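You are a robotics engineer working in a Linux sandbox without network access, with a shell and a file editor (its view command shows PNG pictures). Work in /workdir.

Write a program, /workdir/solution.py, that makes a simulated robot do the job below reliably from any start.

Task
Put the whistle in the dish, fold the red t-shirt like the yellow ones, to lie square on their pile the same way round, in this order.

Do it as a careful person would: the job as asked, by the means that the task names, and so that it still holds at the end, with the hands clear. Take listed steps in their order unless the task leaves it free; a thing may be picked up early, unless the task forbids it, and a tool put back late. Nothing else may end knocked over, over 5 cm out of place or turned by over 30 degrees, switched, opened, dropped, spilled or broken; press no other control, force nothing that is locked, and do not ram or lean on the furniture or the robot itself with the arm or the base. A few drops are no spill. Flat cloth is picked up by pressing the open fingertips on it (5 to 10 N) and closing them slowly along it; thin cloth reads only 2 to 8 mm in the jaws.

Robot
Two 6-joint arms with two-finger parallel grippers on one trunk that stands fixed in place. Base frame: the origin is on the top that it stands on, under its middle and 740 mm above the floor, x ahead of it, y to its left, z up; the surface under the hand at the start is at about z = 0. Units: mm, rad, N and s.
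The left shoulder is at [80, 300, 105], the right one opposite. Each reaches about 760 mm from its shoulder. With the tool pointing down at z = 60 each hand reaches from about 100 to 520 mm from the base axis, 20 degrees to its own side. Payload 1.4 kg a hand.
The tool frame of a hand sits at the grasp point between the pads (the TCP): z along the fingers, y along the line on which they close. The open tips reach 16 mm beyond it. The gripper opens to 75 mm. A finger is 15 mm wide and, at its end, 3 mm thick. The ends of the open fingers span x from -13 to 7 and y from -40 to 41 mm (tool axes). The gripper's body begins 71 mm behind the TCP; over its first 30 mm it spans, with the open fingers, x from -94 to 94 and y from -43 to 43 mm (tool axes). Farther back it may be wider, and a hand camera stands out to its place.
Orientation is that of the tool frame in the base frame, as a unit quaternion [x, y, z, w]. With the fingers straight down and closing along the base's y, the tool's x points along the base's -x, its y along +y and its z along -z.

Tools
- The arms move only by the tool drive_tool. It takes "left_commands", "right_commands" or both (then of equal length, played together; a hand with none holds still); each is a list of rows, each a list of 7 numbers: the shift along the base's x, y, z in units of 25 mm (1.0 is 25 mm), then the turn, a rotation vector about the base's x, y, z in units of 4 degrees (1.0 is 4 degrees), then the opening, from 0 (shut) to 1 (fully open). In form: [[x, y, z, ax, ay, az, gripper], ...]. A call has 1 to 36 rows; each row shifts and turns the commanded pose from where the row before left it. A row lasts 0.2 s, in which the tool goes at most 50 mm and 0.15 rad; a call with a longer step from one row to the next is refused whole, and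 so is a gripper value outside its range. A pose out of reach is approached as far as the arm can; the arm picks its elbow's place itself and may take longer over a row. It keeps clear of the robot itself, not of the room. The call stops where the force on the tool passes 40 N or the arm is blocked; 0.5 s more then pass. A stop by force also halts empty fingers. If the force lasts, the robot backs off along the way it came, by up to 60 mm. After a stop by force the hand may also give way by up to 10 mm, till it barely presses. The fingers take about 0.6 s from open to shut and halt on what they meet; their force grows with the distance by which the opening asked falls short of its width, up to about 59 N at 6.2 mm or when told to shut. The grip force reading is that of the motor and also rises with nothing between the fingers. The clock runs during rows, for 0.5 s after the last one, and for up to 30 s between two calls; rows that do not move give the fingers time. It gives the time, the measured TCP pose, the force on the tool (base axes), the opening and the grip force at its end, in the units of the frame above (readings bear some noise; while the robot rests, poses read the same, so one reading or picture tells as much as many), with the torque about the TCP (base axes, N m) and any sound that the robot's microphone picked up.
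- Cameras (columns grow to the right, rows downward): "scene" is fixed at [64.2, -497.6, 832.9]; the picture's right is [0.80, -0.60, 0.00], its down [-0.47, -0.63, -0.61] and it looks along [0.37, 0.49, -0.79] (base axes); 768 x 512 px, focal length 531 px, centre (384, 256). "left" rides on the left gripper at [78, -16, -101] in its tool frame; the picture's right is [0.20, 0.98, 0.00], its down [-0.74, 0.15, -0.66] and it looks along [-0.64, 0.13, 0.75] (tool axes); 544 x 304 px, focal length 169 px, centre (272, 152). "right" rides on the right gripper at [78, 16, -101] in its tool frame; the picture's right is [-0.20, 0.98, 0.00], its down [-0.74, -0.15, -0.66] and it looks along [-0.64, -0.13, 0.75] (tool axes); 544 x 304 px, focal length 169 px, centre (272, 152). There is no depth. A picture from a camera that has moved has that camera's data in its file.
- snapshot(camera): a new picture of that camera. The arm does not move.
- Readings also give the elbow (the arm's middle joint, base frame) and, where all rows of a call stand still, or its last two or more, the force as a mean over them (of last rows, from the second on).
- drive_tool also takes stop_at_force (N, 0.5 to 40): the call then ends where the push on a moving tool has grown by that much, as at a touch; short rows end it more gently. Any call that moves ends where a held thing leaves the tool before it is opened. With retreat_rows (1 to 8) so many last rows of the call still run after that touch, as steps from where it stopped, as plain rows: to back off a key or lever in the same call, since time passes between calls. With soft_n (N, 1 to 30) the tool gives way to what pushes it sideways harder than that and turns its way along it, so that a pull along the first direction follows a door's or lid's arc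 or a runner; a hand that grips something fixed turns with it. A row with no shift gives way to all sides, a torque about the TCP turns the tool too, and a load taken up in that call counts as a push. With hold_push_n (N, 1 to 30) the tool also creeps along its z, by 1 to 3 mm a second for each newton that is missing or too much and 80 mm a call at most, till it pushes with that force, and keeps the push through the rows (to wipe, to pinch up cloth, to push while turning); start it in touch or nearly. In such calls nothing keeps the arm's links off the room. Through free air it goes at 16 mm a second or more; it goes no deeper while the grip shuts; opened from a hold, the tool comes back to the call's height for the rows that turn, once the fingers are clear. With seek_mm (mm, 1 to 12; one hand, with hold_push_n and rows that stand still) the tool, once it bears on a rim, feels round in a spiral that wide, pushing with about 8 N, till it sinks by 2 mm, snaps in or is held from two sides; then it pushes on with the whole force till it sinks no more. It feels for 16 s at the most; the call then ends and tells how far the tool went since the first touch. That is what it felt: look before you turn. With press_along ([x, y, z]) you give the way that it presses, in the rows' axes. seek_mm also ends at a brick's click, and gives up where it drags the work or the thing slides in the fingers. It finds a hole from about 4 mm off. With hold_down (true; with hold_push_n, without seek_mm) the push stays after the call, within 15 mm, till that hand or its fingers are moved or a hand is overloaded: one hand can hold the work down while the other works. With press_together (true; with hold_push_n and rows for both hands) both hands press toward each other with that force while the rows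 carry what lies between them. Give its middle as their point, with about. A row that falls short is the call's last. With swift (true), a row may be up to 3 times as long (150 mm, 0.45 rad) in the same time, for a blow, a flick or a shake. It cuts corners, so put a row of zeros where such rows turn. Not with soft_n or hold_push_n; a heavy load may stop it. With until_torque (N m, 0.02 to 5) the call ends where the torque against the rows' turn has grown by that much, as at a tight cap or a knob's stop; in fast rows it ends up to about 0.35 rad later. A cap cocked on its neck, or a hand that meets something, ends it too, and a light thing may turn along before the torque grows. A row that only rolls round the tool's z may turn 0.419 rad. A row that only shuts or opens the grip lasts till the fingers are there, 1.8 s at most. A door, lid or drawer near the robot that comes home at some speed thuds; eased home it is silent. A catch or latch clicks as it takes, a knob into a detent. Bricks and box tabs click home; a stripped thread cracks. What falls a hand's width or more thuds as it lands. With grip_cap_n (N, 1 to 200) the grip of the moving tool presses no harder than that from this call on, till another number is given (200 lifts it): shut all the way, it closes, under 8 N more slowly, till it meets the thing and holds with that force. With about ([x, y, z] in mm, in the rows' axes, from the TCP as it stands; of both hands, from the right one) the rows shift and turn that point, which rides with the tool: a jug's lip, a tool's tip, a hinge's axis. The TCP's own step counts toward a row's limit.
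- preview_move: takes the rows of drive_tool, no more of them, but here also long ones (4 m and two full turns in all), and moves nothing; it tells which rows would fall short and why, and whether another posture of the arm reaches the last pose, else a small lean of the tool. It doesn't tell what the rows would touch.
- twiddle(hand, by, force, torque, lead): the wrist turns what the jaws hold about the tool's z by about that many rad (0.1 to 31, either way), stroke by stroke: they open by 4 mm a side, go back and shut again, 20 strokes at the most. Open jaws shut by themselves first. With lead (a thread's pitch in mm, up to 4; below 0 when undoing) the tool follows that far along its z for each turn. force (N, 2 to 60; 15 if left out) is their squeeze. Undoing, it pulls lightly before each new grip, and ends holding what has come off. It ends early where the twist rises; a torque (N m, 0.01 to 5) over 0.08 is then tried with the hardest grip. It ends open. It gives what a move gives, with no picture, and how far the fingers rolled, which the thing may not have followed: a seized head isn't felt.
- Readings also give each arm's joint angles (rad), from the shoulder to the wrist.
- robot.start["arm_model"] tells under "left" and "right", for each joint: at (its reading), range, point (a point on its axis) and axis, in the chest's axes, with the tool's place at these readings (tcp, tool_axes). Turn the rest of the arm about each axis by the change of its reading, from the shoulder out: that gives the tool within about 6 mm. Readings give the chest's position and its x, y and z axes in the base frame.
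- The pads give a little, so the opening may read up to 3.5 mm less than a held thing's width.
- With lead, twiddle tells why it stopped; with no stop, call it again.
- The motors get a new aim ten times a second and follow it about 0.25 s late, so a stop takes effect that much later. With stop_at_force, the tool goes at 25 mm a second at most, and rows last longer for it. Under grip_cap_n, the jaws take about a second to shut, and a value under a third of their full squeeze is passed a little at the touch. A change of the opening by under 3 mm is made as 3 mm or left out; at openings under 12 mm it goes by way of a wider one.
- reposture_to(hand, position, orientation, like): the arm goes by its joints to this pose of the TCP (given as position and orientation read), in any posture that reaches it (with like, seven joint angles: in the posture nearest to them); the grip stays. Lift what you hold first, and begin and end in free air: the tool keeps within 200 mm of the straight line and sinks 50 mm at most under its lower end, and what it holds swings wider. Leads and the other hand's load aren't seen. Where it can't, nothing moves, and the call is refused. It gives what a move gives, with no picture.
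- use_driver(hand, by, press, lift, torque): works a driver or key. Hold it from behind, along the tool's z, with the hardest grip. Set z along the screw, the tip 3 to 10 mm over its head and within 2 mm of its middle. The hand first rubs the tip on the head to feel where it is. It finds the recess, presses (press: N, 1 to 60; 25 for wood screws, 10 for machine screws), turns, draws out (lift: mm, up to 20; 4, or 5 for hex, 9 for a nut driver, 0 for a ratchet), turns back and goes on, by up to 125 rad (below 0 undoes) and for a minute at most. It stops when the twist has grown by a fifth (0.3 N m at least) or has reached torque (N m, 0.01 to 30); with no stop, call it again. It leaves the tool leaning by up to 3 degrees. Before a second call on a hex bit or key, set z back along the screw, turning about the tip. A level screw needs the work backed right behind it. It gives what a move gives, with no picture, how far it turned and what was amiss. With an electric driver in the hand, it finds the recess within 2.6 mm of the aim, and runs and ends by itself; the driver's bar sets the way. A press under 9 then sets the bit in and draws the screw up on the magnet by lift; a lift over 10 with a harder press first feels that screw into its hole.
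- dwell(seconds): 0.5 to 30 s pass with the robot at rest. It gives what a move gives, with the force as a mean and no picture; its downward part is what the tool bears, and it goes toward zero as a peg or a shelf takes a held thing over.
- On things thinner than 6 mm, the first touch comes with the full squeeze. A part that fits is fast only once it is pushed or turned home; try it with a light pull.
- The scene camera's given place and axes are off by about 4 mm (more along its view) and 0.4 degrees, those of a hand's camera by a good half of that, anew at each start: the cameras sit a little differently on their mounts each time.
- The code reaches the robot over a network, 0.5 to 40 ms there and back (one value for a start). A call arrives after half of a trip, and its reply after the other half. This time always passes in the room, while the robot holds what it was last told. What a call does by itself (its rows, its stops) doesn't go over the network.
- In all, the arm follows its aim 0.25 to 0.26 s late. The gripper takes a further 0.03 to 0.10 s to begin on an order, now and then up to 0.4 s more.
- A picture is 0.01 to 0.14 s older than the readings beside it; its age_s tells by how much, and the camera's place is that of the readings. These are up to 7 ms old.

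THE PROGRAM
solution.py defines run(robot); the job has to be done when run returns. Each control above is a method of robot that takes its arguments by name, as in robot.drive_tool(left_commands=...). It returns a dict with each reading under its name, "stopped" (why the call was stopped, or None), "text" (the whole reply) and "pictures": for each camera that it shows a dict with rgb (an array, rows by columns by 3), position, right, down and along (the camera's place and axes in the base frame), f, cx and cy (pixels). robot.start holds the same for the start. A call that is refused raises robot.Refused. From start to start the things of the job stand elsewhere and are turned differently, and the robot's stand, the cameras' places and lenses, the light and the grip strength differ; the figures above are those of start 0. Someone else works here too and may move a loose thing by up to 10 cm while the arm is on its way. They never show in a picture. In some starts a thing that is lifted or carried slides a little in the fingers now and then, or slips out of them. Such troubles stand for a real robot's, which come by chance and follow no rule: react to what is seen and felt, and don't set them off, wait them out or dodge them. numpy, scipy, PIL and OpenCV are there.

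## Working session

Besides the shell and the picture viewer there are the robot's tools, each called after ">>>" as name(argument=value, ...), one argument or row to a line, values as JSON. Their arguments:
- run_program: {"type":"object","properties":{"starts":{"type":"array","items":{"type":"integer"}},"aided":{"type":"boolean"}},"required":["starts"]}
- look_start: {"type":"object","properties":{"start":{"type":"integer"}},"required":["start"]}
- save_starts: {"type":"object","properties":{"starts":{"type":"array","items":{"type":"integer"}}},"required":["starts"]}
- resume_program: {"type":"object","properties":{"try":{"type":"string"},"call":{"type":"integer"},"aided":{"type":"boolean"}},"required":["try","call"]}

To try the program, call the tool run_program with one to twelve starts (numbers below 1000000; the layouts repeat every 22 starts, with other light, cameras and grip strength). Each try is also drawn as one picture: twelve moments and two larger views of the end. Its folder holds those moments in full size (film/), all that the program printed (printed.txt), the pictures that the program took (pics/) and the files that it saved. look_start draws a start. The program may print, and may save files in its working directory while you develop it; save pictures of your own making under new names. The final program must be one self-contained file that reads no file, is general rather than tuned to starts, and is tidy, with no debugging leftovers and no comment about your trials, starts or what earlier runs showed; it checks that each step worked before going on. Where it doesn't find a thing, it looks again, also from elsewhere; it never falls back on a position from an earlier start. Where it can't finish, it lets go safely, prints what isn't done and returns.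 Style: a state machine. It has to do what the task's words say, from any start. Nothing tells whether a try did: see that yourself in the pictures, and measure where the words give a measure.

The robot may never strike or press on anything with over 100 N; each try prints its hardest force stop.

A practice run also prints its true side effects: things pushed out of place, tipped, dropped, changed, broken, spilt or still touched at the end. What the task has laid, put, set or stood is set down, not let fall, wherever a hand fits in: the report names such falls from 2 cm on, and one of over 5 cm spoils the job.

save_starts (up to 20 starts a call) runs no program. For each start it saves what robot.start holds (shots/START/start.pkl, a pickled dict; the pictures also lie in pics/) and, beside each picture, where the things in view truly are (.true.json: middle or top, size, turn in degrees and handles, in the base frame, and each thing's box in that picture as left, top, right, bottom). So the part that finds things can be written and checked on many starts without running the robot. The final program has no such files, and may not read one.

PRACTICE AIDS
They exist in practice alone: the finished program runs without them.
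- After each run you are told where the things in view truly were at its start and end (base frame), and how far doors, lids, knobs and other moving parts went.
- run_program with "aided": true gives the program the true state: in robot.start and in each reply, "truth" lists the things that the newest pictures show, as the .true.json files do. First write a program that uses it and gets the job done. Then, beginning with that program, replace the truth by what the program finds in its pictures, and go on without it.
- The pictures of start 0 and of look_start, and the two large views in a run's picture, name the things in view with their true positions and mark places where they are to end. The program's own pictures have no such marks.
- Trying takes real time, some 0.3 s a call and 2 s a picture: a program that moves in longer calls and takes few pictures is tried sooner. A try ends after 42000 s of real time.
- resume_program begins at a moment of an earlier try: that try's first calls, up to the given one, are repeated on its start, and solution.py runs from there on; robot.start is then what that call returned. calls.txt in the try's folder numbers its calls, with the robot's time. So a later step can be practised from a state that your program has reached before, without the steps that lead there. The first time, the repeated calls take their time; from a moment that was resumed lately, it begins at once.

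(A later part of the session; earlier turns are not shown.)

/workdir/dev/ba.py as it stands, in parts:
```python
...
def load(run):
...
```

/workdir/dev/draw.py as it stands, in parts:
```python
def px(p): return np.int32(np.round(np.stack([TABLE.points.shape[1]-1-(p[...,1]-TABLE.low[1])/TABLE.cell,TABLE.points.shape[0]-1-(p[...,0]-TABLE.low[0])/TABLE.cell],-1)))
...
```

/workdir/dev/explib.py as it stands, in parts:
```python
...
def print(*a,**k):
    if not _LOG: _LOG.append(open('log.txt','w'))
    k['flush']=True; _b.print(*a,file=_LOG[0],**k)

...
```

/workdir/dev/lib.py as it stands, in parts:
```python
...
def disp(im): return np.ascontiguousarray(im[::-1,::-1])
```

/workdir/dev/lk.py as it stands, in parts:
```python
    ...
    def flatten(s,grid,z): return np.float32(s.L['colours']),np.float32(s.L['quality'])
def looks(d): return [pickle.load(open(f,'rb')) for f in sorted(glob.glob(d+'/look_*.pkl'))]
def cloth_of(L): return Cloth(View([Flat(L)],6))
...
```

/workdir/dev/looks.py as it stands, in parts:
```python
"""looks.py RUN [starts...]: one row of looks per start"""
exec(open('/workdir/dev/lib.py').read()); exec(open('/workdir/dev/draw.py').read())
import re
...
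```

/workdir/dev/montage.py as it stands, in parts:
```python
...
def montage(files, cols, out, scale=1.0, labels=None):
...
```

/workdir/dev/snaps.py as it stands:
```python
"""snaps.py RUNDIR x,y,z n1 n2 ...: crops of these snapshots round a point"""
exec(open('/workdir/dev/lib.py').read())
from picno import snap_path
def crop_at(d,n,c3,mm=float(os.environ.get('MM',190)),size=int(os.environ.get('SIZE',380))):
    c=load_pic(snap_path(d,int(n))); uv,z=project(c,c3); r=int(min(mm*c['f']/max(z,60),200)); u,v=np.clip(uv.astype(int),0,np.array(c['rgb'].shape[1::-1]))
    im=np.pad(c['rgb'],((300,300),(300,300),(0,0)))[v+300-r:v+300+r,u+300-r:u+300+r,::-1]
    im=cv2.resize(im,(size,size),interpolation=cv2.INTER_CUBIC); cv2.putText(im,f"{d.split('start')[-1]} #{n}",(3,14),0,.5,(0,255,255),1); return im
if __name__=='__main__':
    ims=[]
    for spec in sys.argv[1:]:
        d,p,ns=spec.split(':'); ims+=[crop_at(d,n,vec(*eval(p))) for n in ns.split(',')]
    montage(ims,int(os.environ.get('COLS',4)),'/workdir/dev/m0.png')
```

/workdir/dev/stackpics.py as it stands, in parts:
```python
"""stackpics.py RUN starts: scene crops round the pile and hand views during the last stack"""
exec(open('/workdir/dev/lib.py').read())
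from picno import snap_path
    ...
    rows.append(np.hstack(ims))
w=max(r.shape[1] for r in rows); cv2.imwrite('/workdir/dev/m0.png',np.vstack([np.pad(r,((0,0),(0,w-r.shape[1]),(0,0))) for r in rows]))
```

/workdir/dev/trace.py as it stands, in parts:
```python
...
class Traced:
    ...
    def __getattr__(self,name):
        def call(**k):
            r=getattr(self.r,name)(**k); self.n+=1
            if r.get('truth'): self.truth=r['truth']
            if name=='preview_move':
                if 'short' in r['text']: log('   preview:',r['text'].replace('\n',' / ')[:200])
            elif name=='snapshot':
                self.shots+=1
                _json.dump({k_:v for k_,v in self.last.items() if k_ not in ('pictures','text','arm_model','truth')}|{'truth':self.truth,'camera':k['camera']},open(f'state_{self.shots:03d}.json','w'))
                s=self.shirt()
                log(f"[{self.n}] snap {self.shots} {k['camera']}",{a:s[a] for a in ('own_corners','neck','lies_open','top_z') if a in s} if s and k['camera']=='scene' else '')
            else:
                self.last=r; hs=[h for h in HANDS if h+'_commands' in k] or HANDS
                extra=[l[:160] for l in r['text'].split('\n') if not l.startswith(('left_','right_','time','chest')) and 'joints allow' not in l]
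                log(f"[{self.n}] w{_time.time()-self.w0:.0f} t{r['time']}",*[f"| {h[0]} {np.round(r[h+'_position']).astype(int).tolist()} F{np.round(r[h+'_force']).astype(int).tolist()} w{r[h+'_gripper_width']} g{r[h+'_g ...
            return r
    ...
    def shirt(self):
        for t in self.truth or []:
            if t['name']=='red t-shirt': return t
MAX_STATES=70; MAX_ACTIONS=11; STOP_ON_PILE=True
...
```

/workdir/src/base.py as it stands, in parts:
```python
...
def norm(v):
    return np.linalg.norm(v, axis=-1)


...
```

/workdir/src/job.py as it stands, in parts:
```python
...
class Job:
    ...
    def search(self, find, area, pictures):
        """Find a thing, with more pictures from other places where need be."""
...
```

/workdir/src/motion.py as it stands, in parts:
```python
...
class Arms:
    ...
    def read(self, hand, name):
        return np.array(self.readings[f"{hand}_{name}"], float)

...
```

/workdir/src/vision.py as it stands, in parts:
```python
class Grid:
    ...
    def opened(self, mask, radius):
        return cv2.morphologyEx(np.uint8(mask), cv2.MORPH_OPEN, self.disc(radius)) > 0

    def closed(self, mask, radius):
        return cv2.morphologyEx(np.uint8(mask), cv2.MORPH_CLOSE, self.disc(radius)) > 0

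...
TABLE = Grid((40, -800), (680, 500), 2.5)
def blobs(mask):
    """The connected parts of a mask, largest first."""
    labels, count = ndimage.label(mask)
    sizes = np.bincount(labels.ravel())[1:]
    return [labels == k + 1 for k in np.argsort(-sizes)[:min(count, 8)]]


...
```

View /workdir/runs/042_start128/film.png

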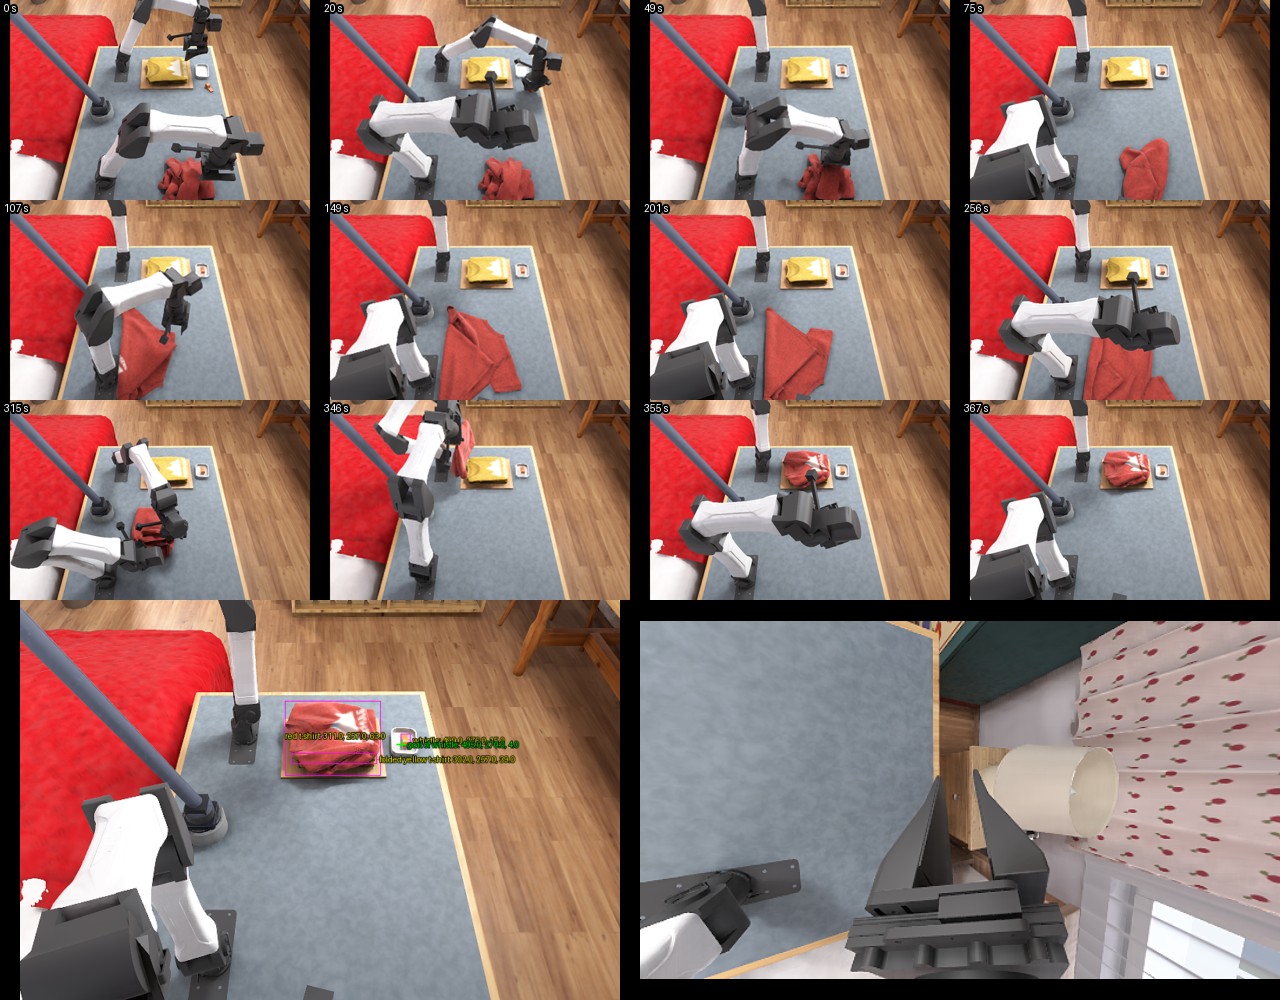

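```bash
cd /workdir && export PYTHONDONTWRITEBYTECODE=1 && cat dev/lib.py dev/draw.py dev/picno.py dev/stackpics.py; cat > dev/late.py <<'E'
"""late.py RUN 'regex' [starts]: crops round the cloth for looks whose last step matches"""
exec(open('/workdir/dev/lib.py').read()); exec(open('/workdir/dev/draw.py').read())
import re
ims=[]; R=int(os.environ.get('R',64)); sc=float(os.environ.get('SC',2)); RY=int(os.environ.get('RY',R))
for d in sorted(sum((glob.glob(f'/workdir/runs/{r}_start*') for r in sys.argv[1].split(',')),[])):
    if sys.argv[3:] and d.split('start')[-1] not in sys.argv[3:]: continue
    prev=None
    for f in sorted(glob.glob(d+'/look_*.pkl')):
        L=pickle.load(open(f,'rb')); last=(L['history'] or [''])[-1]
        same=prev==L['history']; prev=L['history']
        if (same and not os.environ.get('ALL')) or not re.search(sys.argv[2],last): continue
        c=np.float32(L['colours']); rg=c[...,0]-c[...,1]; gb=c[...,1]-c[...,2]; red=(rg-gb>.35)&(rg>.45)&(L['quality']>0)
        m=blobs(TABLE.closed(TABLE.opened(red,3),15))[0]; P=TABLE.points[m]; ctr=(P.min(0)+P.max(0))/2
        im=disp(L['im'][...,::-1]); u,v=px(ctr)
        im=np.pad(im,((200,200),(200,200),(0,0)))[v+200-R:v+200+R,u+200-RY:u+200+RY]
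        im=cv2.resize(im,None,fx=sc,fy=sc,interpolation=cv2.INTER_CUBIC)
        for t in L['truth'] or []:
            if t['name']=='red t-shirt' and not os.environ.get('NOT'):
                for k,p in enumerate(t['own_corners']+[t['neck']]): cv2.putText(im,'HHSSN'[k],np.int32((px(np.array(p))-(u-RY,v-R))*sc+(-3,3)).tolist(),0,.35,(255,255,255),1)
        cv2.putText(im,f"{d.split('/')[-1][:3]}/{d.split('start')[-1]}.{int(f[-6:-4])} {last}",(3,13),0,.45,(0,255,255),1); ims.append(im)
montage(ims,int(os.environ.get('COLS',5)),'/workdir/dev/m0.png')
E
RY=96 R=56 SC=1.7 COLS=4 python3 dev/late.py 042 'second|half'
```

```text
import sys; sys.path.insert(0,'/workdir/dev')
from util import *
log=print
for _f in ('src/base.py','src/plan.py','src/motion.py','src/vision.py','src/things.py','src/shirt.py','dev/armmodel.py'):
    if os.path.exists('/workdir/'+_f): exec(open('/workdir/'+_f).read())
KIN={h:Kinematics(h,ARM_MODEL[h]) for h in HANDS}
def disp(im): return np.ascontiguousarray(im[::-1,::-1])
def px(p): return np.int32(np.round(np.stack([TABLE.points.shape[1]-1-(p[...,1]-TABLE.low[1])/TABLE.cell,TABLE.points.shape[0]-1-(p[...,0]-TABLE.low[0])/TABLE.cell],-1)))
def paint(pics,z=6):
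    C,Q=(np.array(a) for a in zip(*(p.flatten(TABLE,z) for p in pics))); W=Q[...,None]**3
    c=(C*W).sum(0)/(W.sum(0)+1e-12); im=np.clip(np.exp(c)*125-8,0,255)*(Q.max(0)>0)[...,None]
    return disp(np.uint8(im)[...,::-1])
def draw_fit(im,F):
    for p,m in zip(px(F.place(F.OUTLINE)),F.matched): cv2.circle(im,p.tolist(),1,(0,255,0) if m>.5 else (255,128,0),-1)
    return im
def crop(im,y0=-660,y1=180): 
    return im[24:240,int((500-y1)/2.5):int((500-y0)/2.5)]
import glob
def snap_path(run,n):
    """path of the n-th snapshot of a try (as numbered in log.txt)"""
    return [f for f in sorted(glob.glob(f'/workdir/runs/{run}/pics/*.png')) if '/000_' not in f][n-1]
"""stackpics.py RUN starts: scene crops round the pile and hand views during the last stack"""
exec(open('/workdir/dev/lib.py').read())
from picno import snap_path
import re
run=sys.argv[1]; rows=[]
for s in sys.argv[2:]:
    d=f'{run}_start{s}'; L=open(f'/workdir/runs/{d}/log.txt').read(); L=L[L.rindex('STATE stack'):]
    snaps=re.findall(r'snap (\d+) (\w+)',L); ims=[]
    sc=[n for n,c in snaps if c=='scene'][:4]
    m=re.search(r'pile <(\d+),(\d+)',open(f'/workdir/runs/{d}/log.txt').read()); c3=vec(float(m[1]),float(m[2])-10,120)
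    for n in sc:
        c=load_pic(snap_path(d,int(n))); R=np.array([c['right'],c['down'],c['along']]); l=R@(c3-np.array(c['position'])); u,v=(l[:2]/l[2]*c['f']+(c['cx'],c['cy'])).astype(int)
        im=np.pad(c['rgb'],((150,150),(150,150),(0,0)))[v+30:v+250,u+35:u+265,::-1]; ims.append(cv2.resize(im,(318,304),interpolation=cv2.INTER_CUBIC))
    n=[n for n,c in snaps if c=='left'][-1]
    ims.append(load_pic(snap_path(d,int(n)))['rgb'][:,122:422,::-1][::-1,::-1]); ims+= [np.zeros_like(ims[0])]*(5-len(ims))
    rows.append(np.hstack(ims))
w=max(r.shape[1] for r in rows); cv2.imwrite('/workdir/dev/m0.png',np.vstack([np.pad(r,((0,0),(0,w-r.shape[1]),(0,0))) for r in rows]))
```

View /workdir/dev/m0.png

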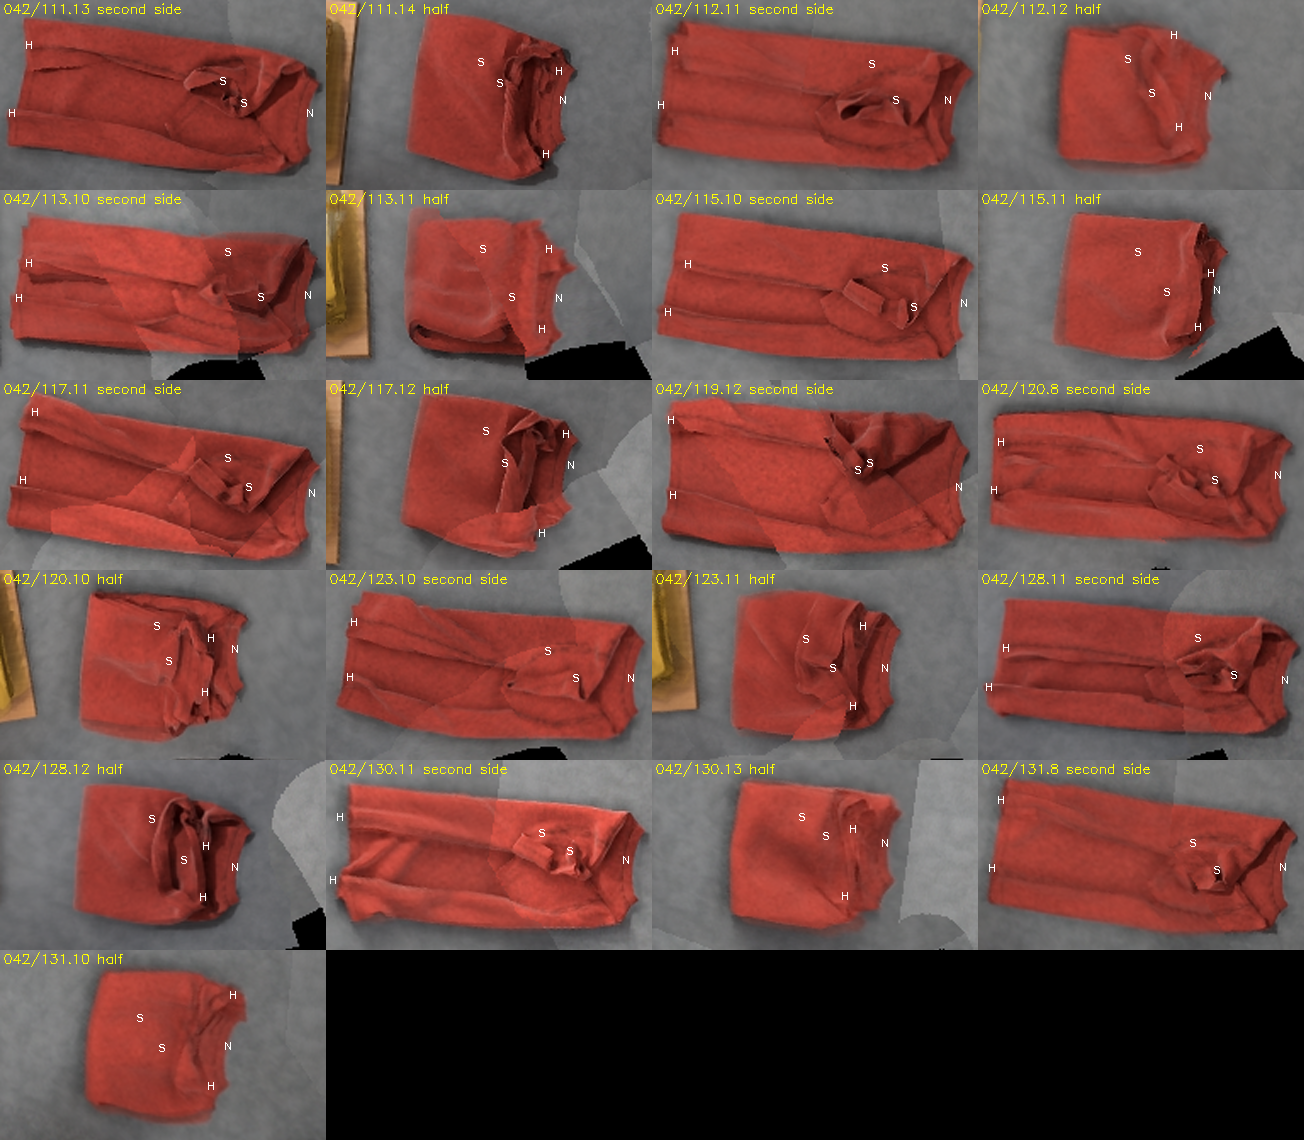

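```bash
cd /workdir && export PYTHONDONTWRITEBYTECODE=1 && R=64 SC=2.5 COLS=3 python3 dev/late.py 042 'stack' && cp dev/m0.png dev/m1.png; for s in 112 113 115 123 128 130; do echo $s; grep -n 'PEEK\|STATE \(stack\|fold\|check\)' runs/042_start$s/log.txt | tr '\n' ' '; echo; done; sed -n '/STATE fold_in_half/,$p' runs/042_start128/log.txt | cut -c1-230
```

```text
112
233:STATE fold_second_side 258:PEEK 65 270:STATE fold_in_half 304:PEEK 75 316:STATE stack 353:PEEK 88 360:PEEK 91 365:STATE check_pile 
113
243:STATE fold_second_side 269:PEEK 82 285:STATE fold_in_half 319:PEEK 95 331:STATE stack 363:STATE stack 400:PEEK 121 406:PEEK 124 411:STATE check_pile 
115
239:STATE fold_second_side 264:PEEK 79 280:STATE fold_in_half 315:PEEK 92 327:STATE stack 364:PEEK 105 370:PEEK 108 375:STATE check_pile 
123
217:STATE fold_second_side 242:PEEK 69 254:STATE fold_in_half 286:PEEK 79 318:STATE stack 355:PEEK 99 361:PEEK 102 366:STATE check_pile 
128
236:STATE fold_second_side 261:PEEK 68 273:STATE fold_in_half 306:PEEK 78 318:STATE stack 355:PEEK 91 361:PEEK 94 366:STATE check_pile 
130
233:STATE fold_second_side 258:PEEK 66 270:STATE fold_in_half 294:STATE fold_in_half 329:PEEK 83 341:STATE stack 378:PEEK 96 384:PEEK 99 389:STATE check_pile 
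STATE fold_in_half
[187] w3039 t289.0 | l [294, -142, 88] F[0, -1, 1] w22.3 g0 | r [178, -160, 87] F[1, -1, 1] w22.9 g0 
[188] snap 74 left 
  rehearse left 1 [6.17,2.26,-0]
[189] snap 75 right 
  rehearse right 0.30 [3.94,0.48,0]
[190] w3042 t290.9 | l [318, -26, 84] F[2, 0, -1] w41.2 g0 
[191] w3044 t293.4 | r [159, -17, 79] F[-1, 0, 0] w40.9 g0 
[192] snap 76 left 
  aim left [2,1,0] wrong 0 3797
[193] snap 77 right 
  aim right [2,1,0] wrong 0 3879
[194] w3048 t295.6 | l [323, -26, 33] F[2, 0, 0] w41.2 g0 | r [167, -6, 33] F[-1, 0, 0] w40.9 g0 
[195] w3177 t305.4 | l [318, -48, 21] F[1, 2, 8] w2.9 g18 | r [186, -15, 19] F[-1, 1, 7] w3.1 g15 
turn [[319,-50,0],[192,-20,0]] {left:[312,-141,20] right:[182,-150,20]} [20,249,0] 0.31 0.16
      l [317,-32,13] z[-0.20,-0.40,-0.90] y[0.20,0.90,-0.40] r [173,-12,13] z[0.40,-0.10,-0.90] y[-0.80,0.40,-0.40]
      l [309,-82,107] z[-0.10,-0.50,-0.90] y[0.20,0.90,-0.50] r [187,-53,116] z[0.50,0.20,-0.80] y[-0.80,0.10,-0.50]
      l [314,-32,107] z[0,-0.20,-1] y[0.20,1,-0.20] r [191,-4,116] z[0.60,0.30,-0.70] y[-0.80,0.20,-0.60]
      l [318,17,107] z[0,-0.10,-1] y[0.20,1,-0.10] r [195,46,116] z[0.50,0.50,-0.70] y[-0.80,0.20,-0.50]
      l [322,67,107] z[-0.10,-0.10,-1] y[0.20,1,-0.10] r [199,96,116] z[0.50,0.50,-0.70] y[-0.80,0.20,-0.50]
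      l [326,117,107] z[-0.10,-0.10,-1] y[0.20,1,-0.10] r [203,145,116] z[0.40,0.70,-0.60] y[-0.90,0.20,-0.40]
      l [330,167,107] z[-0.10,-0.10,-1] y[0.20,1,-0.10] r [207,195,116] z[0.40,0.80,-0.50] y[-0.90,0.30,-0.40]
      l [330,167,107] z[-0.10,-0.10,-1] y[0.20,1,-0.10] r [207,195,116] z[0.40,0.80,-0.50] y[-0.90,0.30,-0.40]
      l [330,167,107] z[-0.10,0.10,-1] y[0.20,1,0] r [207,195,116] z[0.40,0.80,-0.50] y[-0.90,0.30,-0.40]
      l [325,115,151] z[0.10,-0,-1] y[0.50,0.90,0] r [202,137,166] z[0.50,0.70,-0.40] y[-0.70,0.60,0.20]
      l [320,47,172] z[0.20,-0.10,-1] y[0.50,0.90,0] r [196,63,189] z[0.40,0.80,-0.40] y[-0.40,0.60,0.70]
      l [314,-24,167] z[0.30,-0.20,-0.90] y[0.40,0.90,-0] r [190,-17,183] z[0.30,0.80,-0.50] y[0.10,0.50,0.90]
      l [309,-86,135] z[0.30,-0.20,-0.90] y[0.30,0.90,-0.10] r [184,-86,148] z[0.20,0.60,-0.70] y[0.60,0.50,0.60]
      l [306,-129,83] z[0.30,-0.20,-0.90] y[0.30,1,-0.10] r [180,-133,90] z[0.10,0.60,-0.80] y[0.80,0.50,0.50]
      l [305,-144,20] z[0.30,-0.10,-1] y[0.30,1,-0] r [178,-150,20] z[0.10,0.60,-0.80] y[0.80,0.40,0.50]
[196] w3203 t307.0 | l [310, -70, 102] F[1, 0, 0] w2.9 g17 | r [176, -56, 126] F[0, 0, 0] w3.0 g15 
[197] w3342 t314.1 | l [299, -143, 48] F[-2, 5, -1] w2.9 g18 | r [179, -163, 35] F[0, 1, 1] w2.9 g16 
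[198] w3361 t315.0 | l [299, -144, 38] F[0, -2, 0] w2.9 g18 | r [177, -160, 34] F[0, 0, 0] w2.9 g15 
PEEK 78
[199] snap 78 scene {own_corners:[[187,-152,6],[261,-157,20],[242,-128,22],[299,-79,5]] neck:[231,-204,2] lies_open:0.28 top_z:48}
[200] snap 79 left 
[201] snap 80 right 
[202] w3410 t317.2 | l [288, -139, 107] F[-2, 3, -1] w22.9 g0 | r [167, -178, 108] F[0, 1, -1] w22.9 g0 
STATE inspect
[203] w3415 t319.4 | l [391, 201, 474] F[-1, -2, -2] w22.9 g0 | r [256, -551, 373] F[0, 1, -3] w22.9 g0 
[204] snap 81 scene {own_corners:[[185,-156,8],[259,-159,21],[241,-128,22],[299,-79,5]] neck:[231,-203,2] lies_open:0.29 top_z:46}
[205] snap 82 left 
[206] snap 83 right 
LOOK 12 call 206 [half] hem left -0.09 area 43438 print 0 hidden 0.00 trust [1,1,1]
squared <246,-90 83d 235x193> [12.01,2.98] 0.94
STATE stack
[207] w3422 t323.3 | l [436, 332, 388] F[1, 0, 2] w22.9 g0 | r [356, -204, 327] F[0, -1, 0] w22.9 g0 
[208] snap 84 scene {own_corners:[[185,-156,8],[259,-159,21],[241,-128,22],[299,-79,5]] neck:[231,-203,2] lies_open:0.29 top_z:46}
[209] snap 85 left 
[210] snap 86 right 
[211] w3429 t327.1 | l [397, 327, 130] F[0, 0, -1] w22.9 g0 | r [388, 169, 115] F[-2, -1, -1] w22.9 g0 
[212] snap 87 left 
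  rehearse left 1 [5.69,2.66,-0]
[213] snap 88 right 
  rehearse right 1 [-0.33,0.07,-0]
[214] w3432 t329.4 | r [165, 19, 89] F[0, 1, 1] w40.9 g0 
[215] w3435 t332.0 | l [334, 15, 83] F[1, 0, 0] w40.9 g0 
[216] snap 89 left 
  aim left [-0,0,0] wrong 0 3864
[217] snap 90 right 
  aim right [-0,1,0] wrong 0 3955
[218] w3453 t334.2 | l [334, 17, 37] F[-1, 2, 1] w40.9 g0 | r [165, 18, 28] F[0, 0, 2] w40.9 g0 
[219] w3562 t338.1 | l [326, 0, 24] F[1, 0, 6] w5.0 g55 | r [178, 9, 25] F[-1, 2, 8] w4.0 g19 
stack [[330,-5,0],[184,8,0]] 210 <309,251 0d 210x190> [401,251,66] 0.52 1.05
      l [329,11,13] z[-0.30,-0.30,-0.90] y[0.30,0.90,-0.40] r [167,18,7] z[0.20,0,-1] y[-0.80,0.60,-0.10]
      l [323,-13,59] z[-0.10,-0.30,-0.90] y[0.30,0.90,-0.40] r [181,4,59] z[0.50,0.20,-0.80] y[-0.80,0.40,-0.40]
      l [320,-34,133] z[0.10,-0.30,-0.90] y[0.20,0.90,-0.30] r [179,-16,133] z[0.70,0.40,-0.70] y[-0.70,0.70,-0.30]
      l [316,-70,206] z[0.20,-0.50,-0.80] y[0.20,0.80,-0.50] r [174,-52,206] z[0.60,0.50,-0.60] y[-0.40,0.90,0.30]
      l [308,-134,295] z[0.30,-0.70,-0.60] y[0.20,0.70,-0.70] r [165,-115,295] z[0.50,0.50,-0.70] y[-0.10,0.80,0.50]
      l [304,-28,294] z[0.30,-0.60,-0.70] y[-0.20,0.70,-0.70] r [167,-71,294] z[0.40,0.60,-0.70] y[-0.40,0.80,0.40]
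      l [284,74,293] z[0.40,-0.50,-0.80] y[-0.50,0.60,-0.60] r [178,-22,293] z[0.30,0.60,-0.80] y[-0.70,0.70,0.20]
      l [252,168,292] z[0.40,-0.40,-0.80] y[-0.80,0.30,-0.60] r [196,34,292] z[0.20,0.60,-0.80] y[-0.90,0.40,0.10]
      l [211,249,291] z[0.70,-0.10,-0.70] y[-0.60,0.40,-0.70] r [216,103,291] z[0.20,0.70,-0.70] y[-1,0.10,-0.20]
      l [202,324,290] z[0.80,0.20,-0.60] y[-0.60,0.60,-0.50] r [204,178,290] z[0.20,0.80,-0.60] y[-1,0.10,-0.10]
      l [194,324,265] z[0.70,0.20,-0.70] y[-0.70,0.50,-0.50] r [179,178,265] z[0.10,0.70,-0.70] y[-1,0.10,-0.10]
      l [224,323,232] z[0.60,0.10,-0.80] y[-0.80,-0,-0.60] r [229,178,232] z[0,0.70,-0.70] y[-1,0.20,0.10]
      l [273,323,196] z[0.30,-0.10,-0.90] y[-0.90,-0.10,-0.30] r [278,178,196] z[0.10,0.60,-0.80] y[-0.70,0.60,0.40]
      l [319,322,156] z[0.10,-0.10,-1] y[-1,-0.10,-0.10] r [322,178,156] z[0.10,0.60,-0.80] y[-0.60,0.70,0.40]
      l [360,322,112] z[-0.10,-0.10,-1] y[-1,-0.10,0.10] r [362,178,112] z[0.10,0.60,-0.80] y[-0.40,0.70,0.50]
      l [398,322,66] z[-0.20,-0.10,-1] y[-1,-0.20,0.20] r [399,178,66] z[0.20,0.60,-0.80] y[-0.30,0.80,0.50]
[220] w3615 t339.8 | l [325, -7, 66] F[0, 1, 0] w5.0 g55 | r [175, -3, 69] F[1, 1, 0] w3.9 g18 
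[221] w3771 t346.3 | l [182, 318, 281] F[0, -1, 1] w4.3 g55 | r [178, 163, 280] F[0, 0, 0] w3.8 g17 
PEEK 91
[222] snap 91 scene {own_corners:[[173,163,76],[211,374,104],[197,302,83],[167,261,107]] neck:[150,276,49] lies_open:0.13 top_z:284}
[223] snap 92 left 
[224] snap 93 right 
[225] w3872 t350.1 | l [396, 321, 88] F[-3, -1, 0] w4.0 g55 | r [389, 173, 93] F[-1, 0, 0] w3.8 g18 
[226] w3899 t351.0 | l [398, 322, 84] F[-1, 0, 0] w4.0 g55 | r [395, 171, 82] F[-1, 1, 2] w3.8 g18 
PEEK 94
[227] snap 94 scene {own_corners:[[229,155,44],[250,347,52],[242,283,52],[257,244,56]] neck:[190,252,51] lies_open:0.32 top_z:94}
[228] snap 95 left 
[229] snap 96 right 
[230] w3953 t353.4 | l [405, 328, 161] F[0, 0, -2] w22.1 g0 | r [392, 146, 143] F[2, 2, 2] w22.8 g0 
STATE check_pile
[231] w3955 t355.1 | l [440, 336, 388] F[0, -1, -1] w22.1 g0 | r [358, -200, 329] F[0, 0, 0] w22.8 g0 
[232] snap 97 scene {own_corners:[[229,156,42],[250,347,51],[242,284,51],[256,244,55]] neck:[189,252,51] lies_open:0.33 top_z:93}
[233] snap 98 left 
[234] snap 99 right 
[235] w3961 t359.2 | l [376, 355, 423] F[0, 1, 0] w22.1 g0 | r [371, -351, 395] F[0, 1, -1] w22.8 g0 
[236] snap 100 scene {own_corners:[[229,156,42],[250,347,51],[242,284,51],[256,244,55]] neck:[189,252,51] lies_open:0.33 top_z:93}
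[237] snap 101 left 
[238] snap 102 right 
ON PILE <309,255 0d 224x221> <309,251 0d 210x190> [[-2.25,20],[-2.25,20],[-2.25,12.75],[-2.25,12.75]] [12,9.50] 0.92 True
LOOK 13 call 238 [stack] hem left -0.09 area 47519 print 6375 hidden 0.00 trust [1,1,1,1,1,1]
STATE find_whistle
[239] w3969 t363.9 | l [436, 334, 391] F[0, 0, 2] w22.1 g0 | r [352, -204, 336] F[1, -1, 1] w22.8 g0 
[240] snap 103 scene {own_corners:[[229,156,42],[250,347,51],[242,284,51],[256,244,55]] neck:[189,252,51] lies_open:0.33 top_z:93}
[241] snap 104 left 
[242] snap 105 right 
whistle <507,276 -90d 55x22> dish <504,271 86d 101x73>
[243] w3974 t366.8 | l [395, 206, 461] F[1, 2, 2] w22.1 g0 | r [254, -550, 365] F[0, 1, -2] w22.8 g0 
```

View /workdir/dev/m1.png

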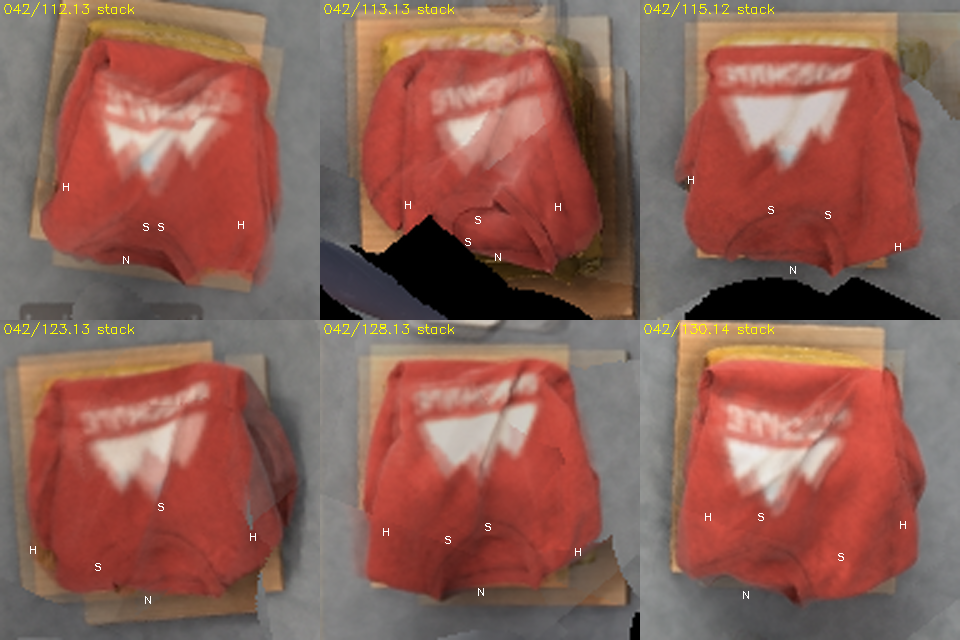

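```bash
cd /workdir && export PYTHONDONTWRITEBYTECODE=1 && MM=200 SIZE=420 COLS=3 python3 dev/snaps.py 042_start128:230,250,150:91,94,97 042_start115:230,260,150:105,108,111 042_start123:230,180,150:99,102,105
```

```text
(no output)
```

View /workdir/dev/m0.png

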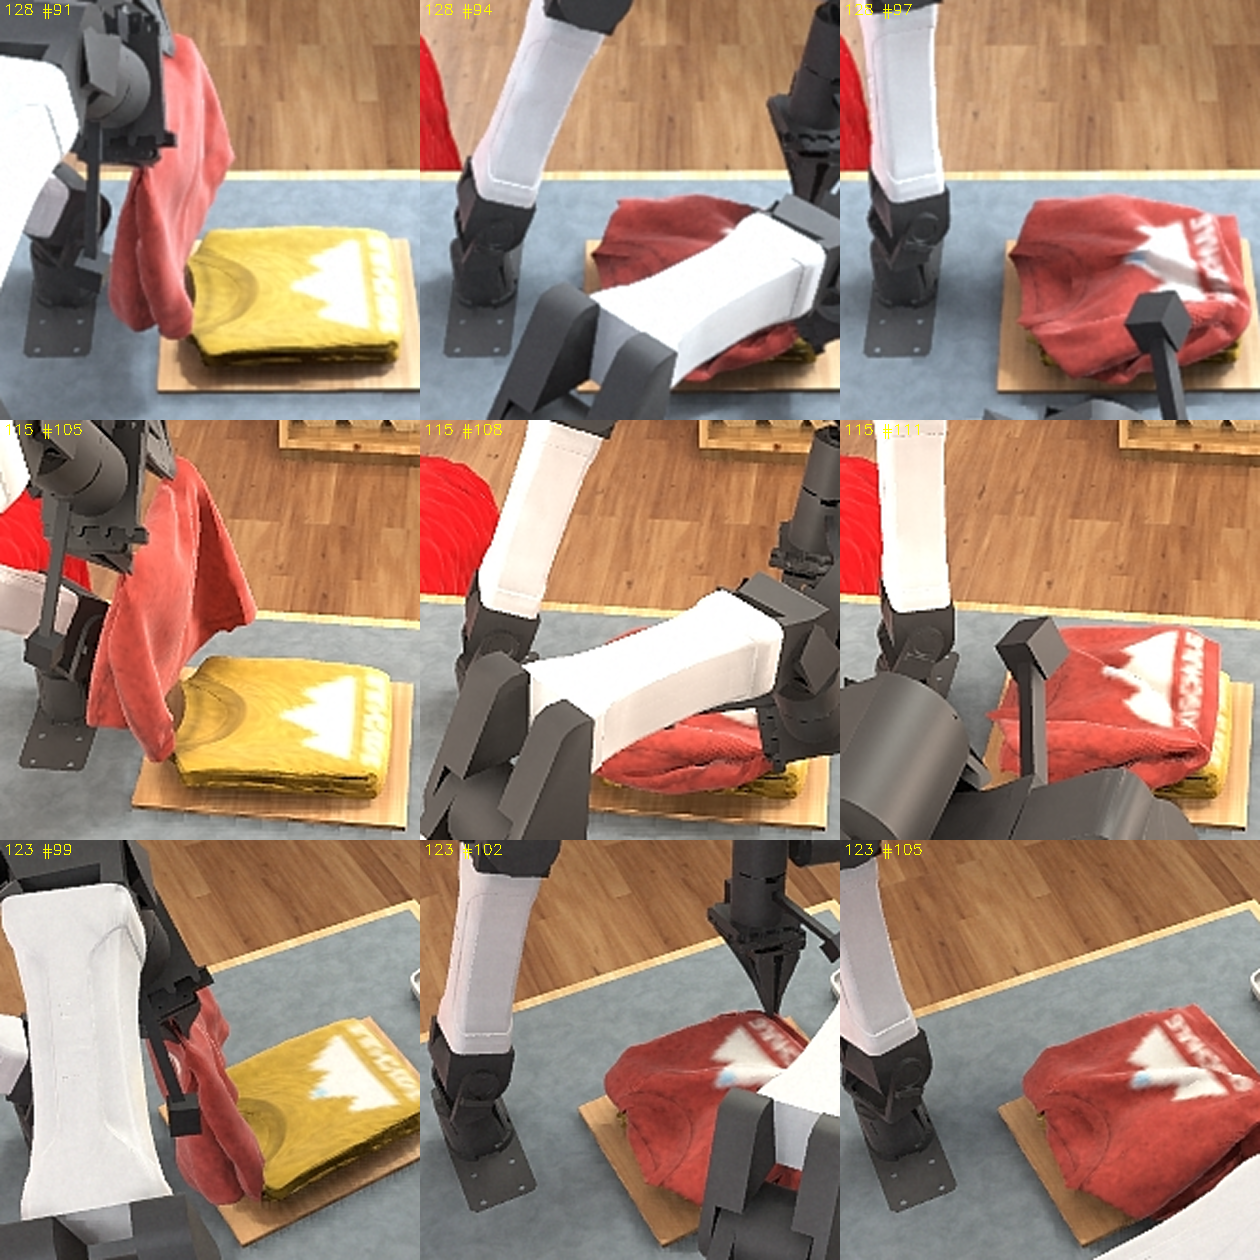

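```bash
cd /workdir && export PYTHONDONTWRITEBYTECODE=1 && ls runs | sed 's/_start.*//' | uniq -c | tr '\n' ' '; grep -l 'STATE stack' runs/0[0-3]*/log.txt | tr '\n' ' '; R=64 SC=1.7 COLS=6 python3 dev/late.py 036,037,038,039 'half|stack'
```

```text
      1 003       1 004       3 005      12 006       4 007       1 008       4 009       1 010       1 011       1 012       1 013       1 014       1 015       1 016       1 017       1 018       1 019       1 020       1 021       1 022       1 023       1 024       1 025       1 026       1 027       1 028       1 029       1 030       1 031       1 032       1 033       1 034       1 035       1 036       1 037      12 038      12 039      12 040       6 041      12 042 runs/039_start71/log.txt runs/039_start72/log.txt runs/039_start82/log.txt runs/039_start83/log.txt 
```

View /workdir/dev/m0.png

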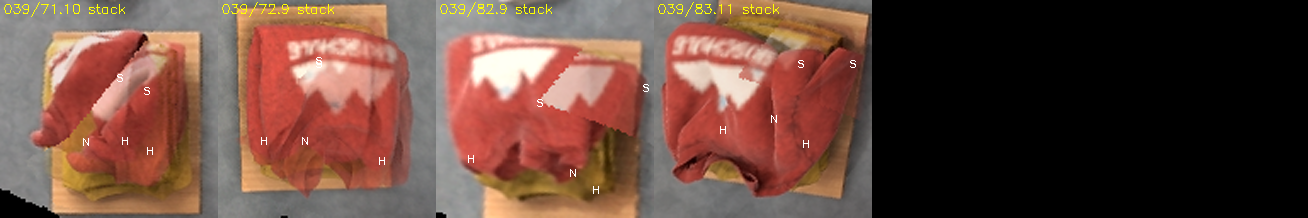

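```bash
cd /workdir && export PYTHONDONTWRITEBYTECODE=1 && for s in 111 117 120 131; do echo $s $(grep 'PEEK' runs/042_start$s/log.txt); done; MM=140 SIZE=320 COLS=4 python3 dev/snaps.py 042_start128:245,-110,20:78,79,80,81 042_start115:245,-110,20:92,93,94,95 042_start123:245,-130,20:79,80,81,82 042_start112:245,-110,20:75,76,77,78
```

```text
111 PEEK 76 PEEK 86
117 PEEK 78 PEEK 91
120 PEEK 50 PEEK 67
131 PEEK 50 PEEK 67
```

View /workdir/dev/m0.png

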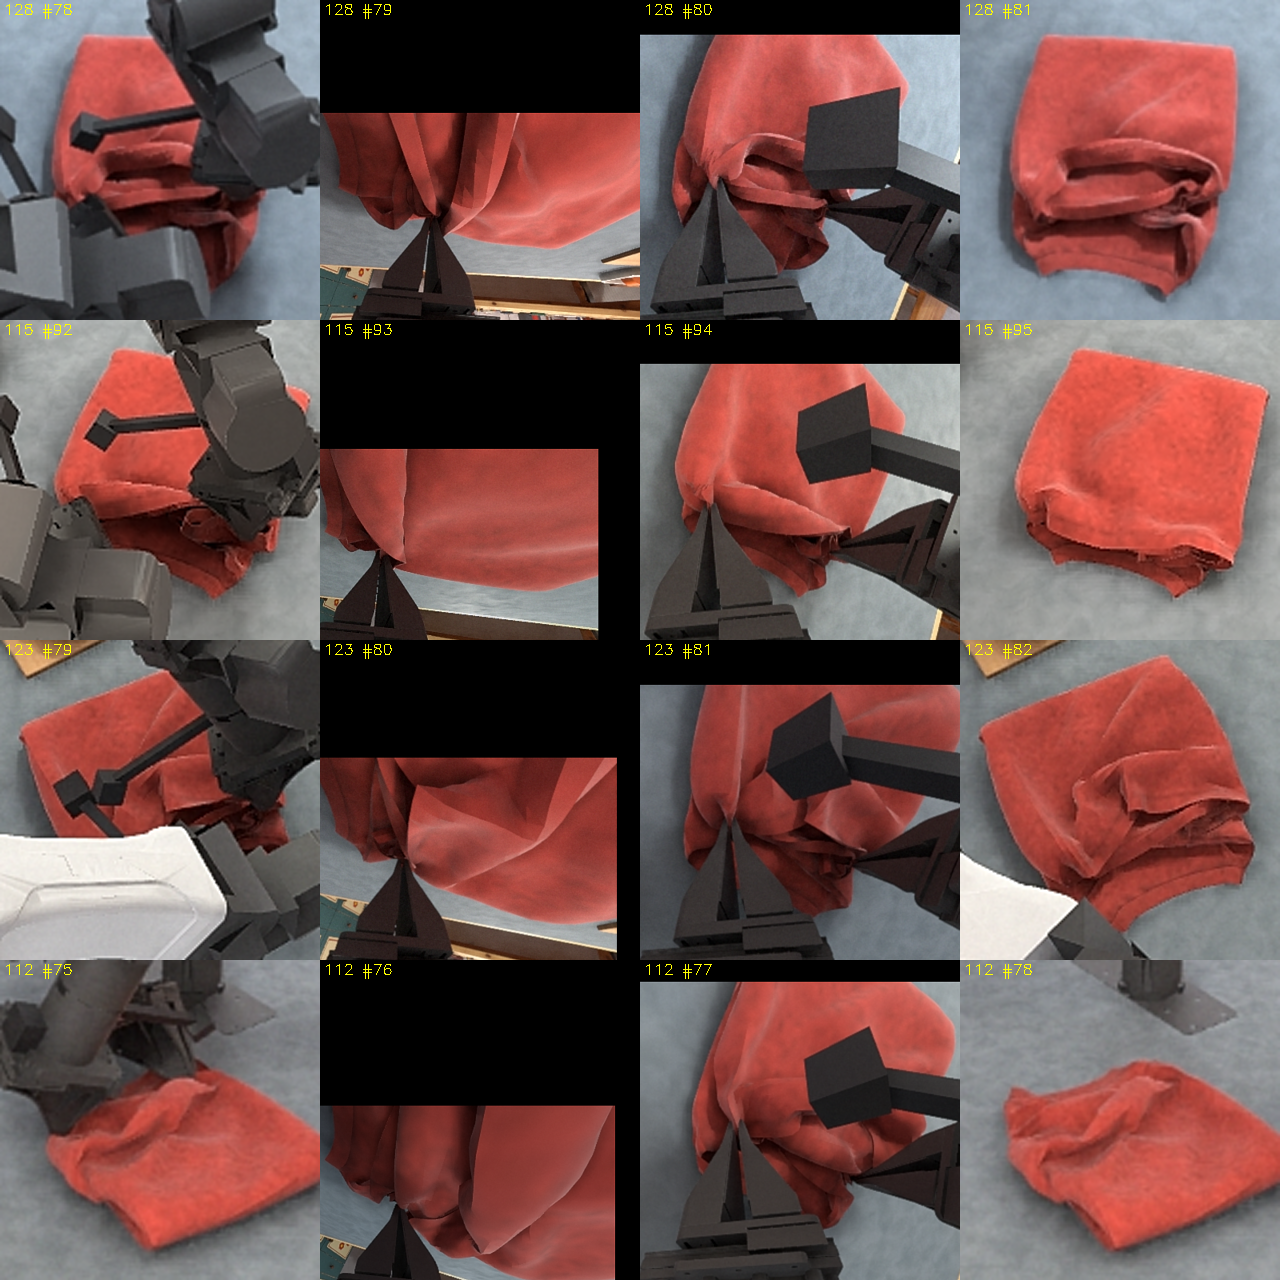

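```bash
cd /workdir && export PYTHONDONTWRITEBYTECODE=1 && cat > dev/tsize.py <<'E'
import sys,glob,pickle,re,numpy as np
for d in sorted(sum((glob.glob(f'/workdir/runs/{r}_start*') for r in sys.argv[1].split(',')),[])):
    prev=None
    for f in sorted(glob.glob(d+'/look_*.pkl')):
        L=pickle.load(open(f,'rb')); last=(L['history'] or [''])[-1]; same=prev==L['history']; prev=L['history']
        if same or not re.search(sys.argv[2],last): continue
        for t in L['truth'] or []:
            if t['name']=='red t-shirt':
                if len(sys.argv)>3: print(t); sys.exit()
                c=np.array(t['corners']); print(d.split('/')[-1],last,'size',t.get('size'),'top',t['top_z'],'open',t['lies_open'],'sides',np.linalg.norm((c-np.roll(c,1,0))[:,:2],axis=1).round(),'ctr',t['centre'],'hem gap',np.linalg.norm(np.subtract(*t['own_corners'][:2])).round())
E
python3 dev/tsize.py 042 stack 1; python3 dev/tsize.py 042 'second|half|stack'; python3 - <<'E'
import json
T=json.load(open('/workdir/shots/4/pics/000_scene.true.json')); T=T if isinstance(T,list) else T.get('things',T)
for t in T:
    if 'yellow' in t['name']: print(t)
E
```

```text
{'name': 'red t-shirt', 'centre': [305.0, 278.0, 64.0], 'corners': [[194.0, 190.0, 75.0], [393.0, 182.0, 68.0], [423.0, 335.0, 68.0], [206.0, 383.0, 44.0]], 'top_z': 92.0, 'own_corners': [[227.0, 194.0, 51.0], [266.0, 370.0, 51.0], [226.0, 275.0, 53.0], [224.0, 289.0, 69.0]], 'lies_open': 0.3, 'neck': [193.0, 311.0, 51.0]}
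042_start111 second side size None top 45.0 open 0.54 sides [439. 130. 413. 187.] ctr [242.0, -235.0, 8.0] hem gap 103.0
042_start111 half size None top 45.0 open 0.3 sides [200. 179. 196. 198.] ctr [269.0, -82.0, 12.0] hem gap 125.0
042_start112 second side size None top 44.0 open 0.51 sides [417. 128. 431. 183.] ctr [250.0, -239.0, 9.0] hem gap 81.0
042_start112 half size None top 55.0 open 0.29 sides [199. 137. 243. 182.] ctr [256.0, -70.0, 14.0] hem gap 136.0
042_start112 stack size None top 92.0 open 0.3 sides [193. 199. 156. 222.] ctr [305.0, 278.0, 64.0] hem gap 180.0
042_start113 second side size None top 49.0 open 0.49 sides [417. 142. 407. 182.] ctr [237.0, -249.0, 9.0] hem gap 54.0
042_start113 half size None top 48.0 open 0.27 sides [200. 180. 171. 177.] ctr [231.0, -151.0, 15.0] hem gap 117.0
042_start113 stack size None top 97.0 open 0.29 sides [208. 182. 170. 163.] ctr [244.0, 124.0, 66.0] hem gap 151.0
042_start115 second side size None top 39.0 open 0.53 sides [420. 139. 433. 183.] ctr [238.0, -251.0, 8.0] hem gap 76.0
042_start115 half size None top 40.0 open 0.29 sides [191. 180. 188. 183.] ctr [258.0, -80.0, 13.0] hem gap 83.0
042_start115 stack size None top 93.0 open 0.32 sides [201. 194. 179. 193.] ctr [286.0, 267.0, 62.0] hem gap 219.0
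042_start117 second side size None top 37.0 open 0.52 sides [424. 119. 433. 199.] ctr [254.0, -252.0, 8.0] hem gap 103.0
042_start117 half size None top 41.0 open 0.3 sides [180. 178. 223. 185.] ctr [290.0, -88.0, 13.0] hem gap 150.0
042_start119 second side size None top 45.0 open 0.57 sides [420. 165. 410. 191.] ctr [244.0, -273.0, 7.0] hem gap 109.0
042_start120 second side size None top 46.0 open 0.5 sides [410. 131. 434. 165.] ctr [247.0, -271.0, 10.0] hem gap 71.0
042_start120 half size None top 47.0 open 0.28 sides [218. 135. 235. 179.] ctr [253.0, -173.0, 14.0] hem gap 84.0
042_start123 second side size None top 36.0 open 0.53 sides [416. 140. 419. 173.] ctr [245.0, -221.0, 8.0] hem gap 82.0
042_start123 half size None top 45.0 open 0.3 sides [198. 156. 213. 192.] ctr [247.0, -93.0, 13.0] hem gap 119.0
042_start123 stack size None top 91.0 open 0.34 sides [205. 190. 194. 195.] ctr [313.0, 173.0, 59.0] hem gap 224.0
042_start128 second side size None top 53.0 open 0.49 sides [439. 123. 412. 158.] ctr [235.0, -239.0, 9.0] hem gap 63.0
042_start128 half size None top 46.0 open 0.29 sides [198. 137. 243. 179.] ctr [245.0, -79.0, 14.0] hem gap 75.0
042_start128 stack size None top 93.0 open 0.33 sides [208. 236. 169. 171.] ctr [311.0, 257.0, 63.0] hem gap 192.0
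042_start130 second side size None top 35.0 open 0.53 sides [392. 159. 411. 200.] ctr [245.0, -233.0, 8.0] hem gap 93.0
042_start130 half size None top 43.0 open 0.3 sides [218. 143. 240. 186.] ctr [261.0, -75.0, 13.0] hem gap 99.0
042_start130 stack size None top 91.0 open 0.36 sides [233. 197. 186. 222.] ctr [316.0, 281.0, 61.0] hem gap 195.0
042_start131 second side size None top 37.0 open 0.54 sides [418. 138. 437. 186.] ctr [246.0, -237.0, 8.0] hem gap 101.0
042_start131 half size None top 47.0 open 0.29 sides [194. 173. 195. 191.] ctr [257.0, -68.0, 13.0] hem gap 136.0
{'name': 'folded yellow t-shirt', 'centre': [289.0, 207.0, 39.0], 'size': [189.0, 229.0, 21.0], 'yaw': 91.0, 'tilt': 0, 'foot_top_z': [29.0, 50.0], 'box': [458, 226, 574, 300]}
{'name': 'folded yellow t-shirt', 'centre': [285.0, 209.0, 18.0], 'size': [189.0, 229.0, 21.0], 'yaw': 90.0, 'tilt': 0, 'foot_top_z': [6.0, 30.0], 'box': [459, 244, 573, 309]}
```

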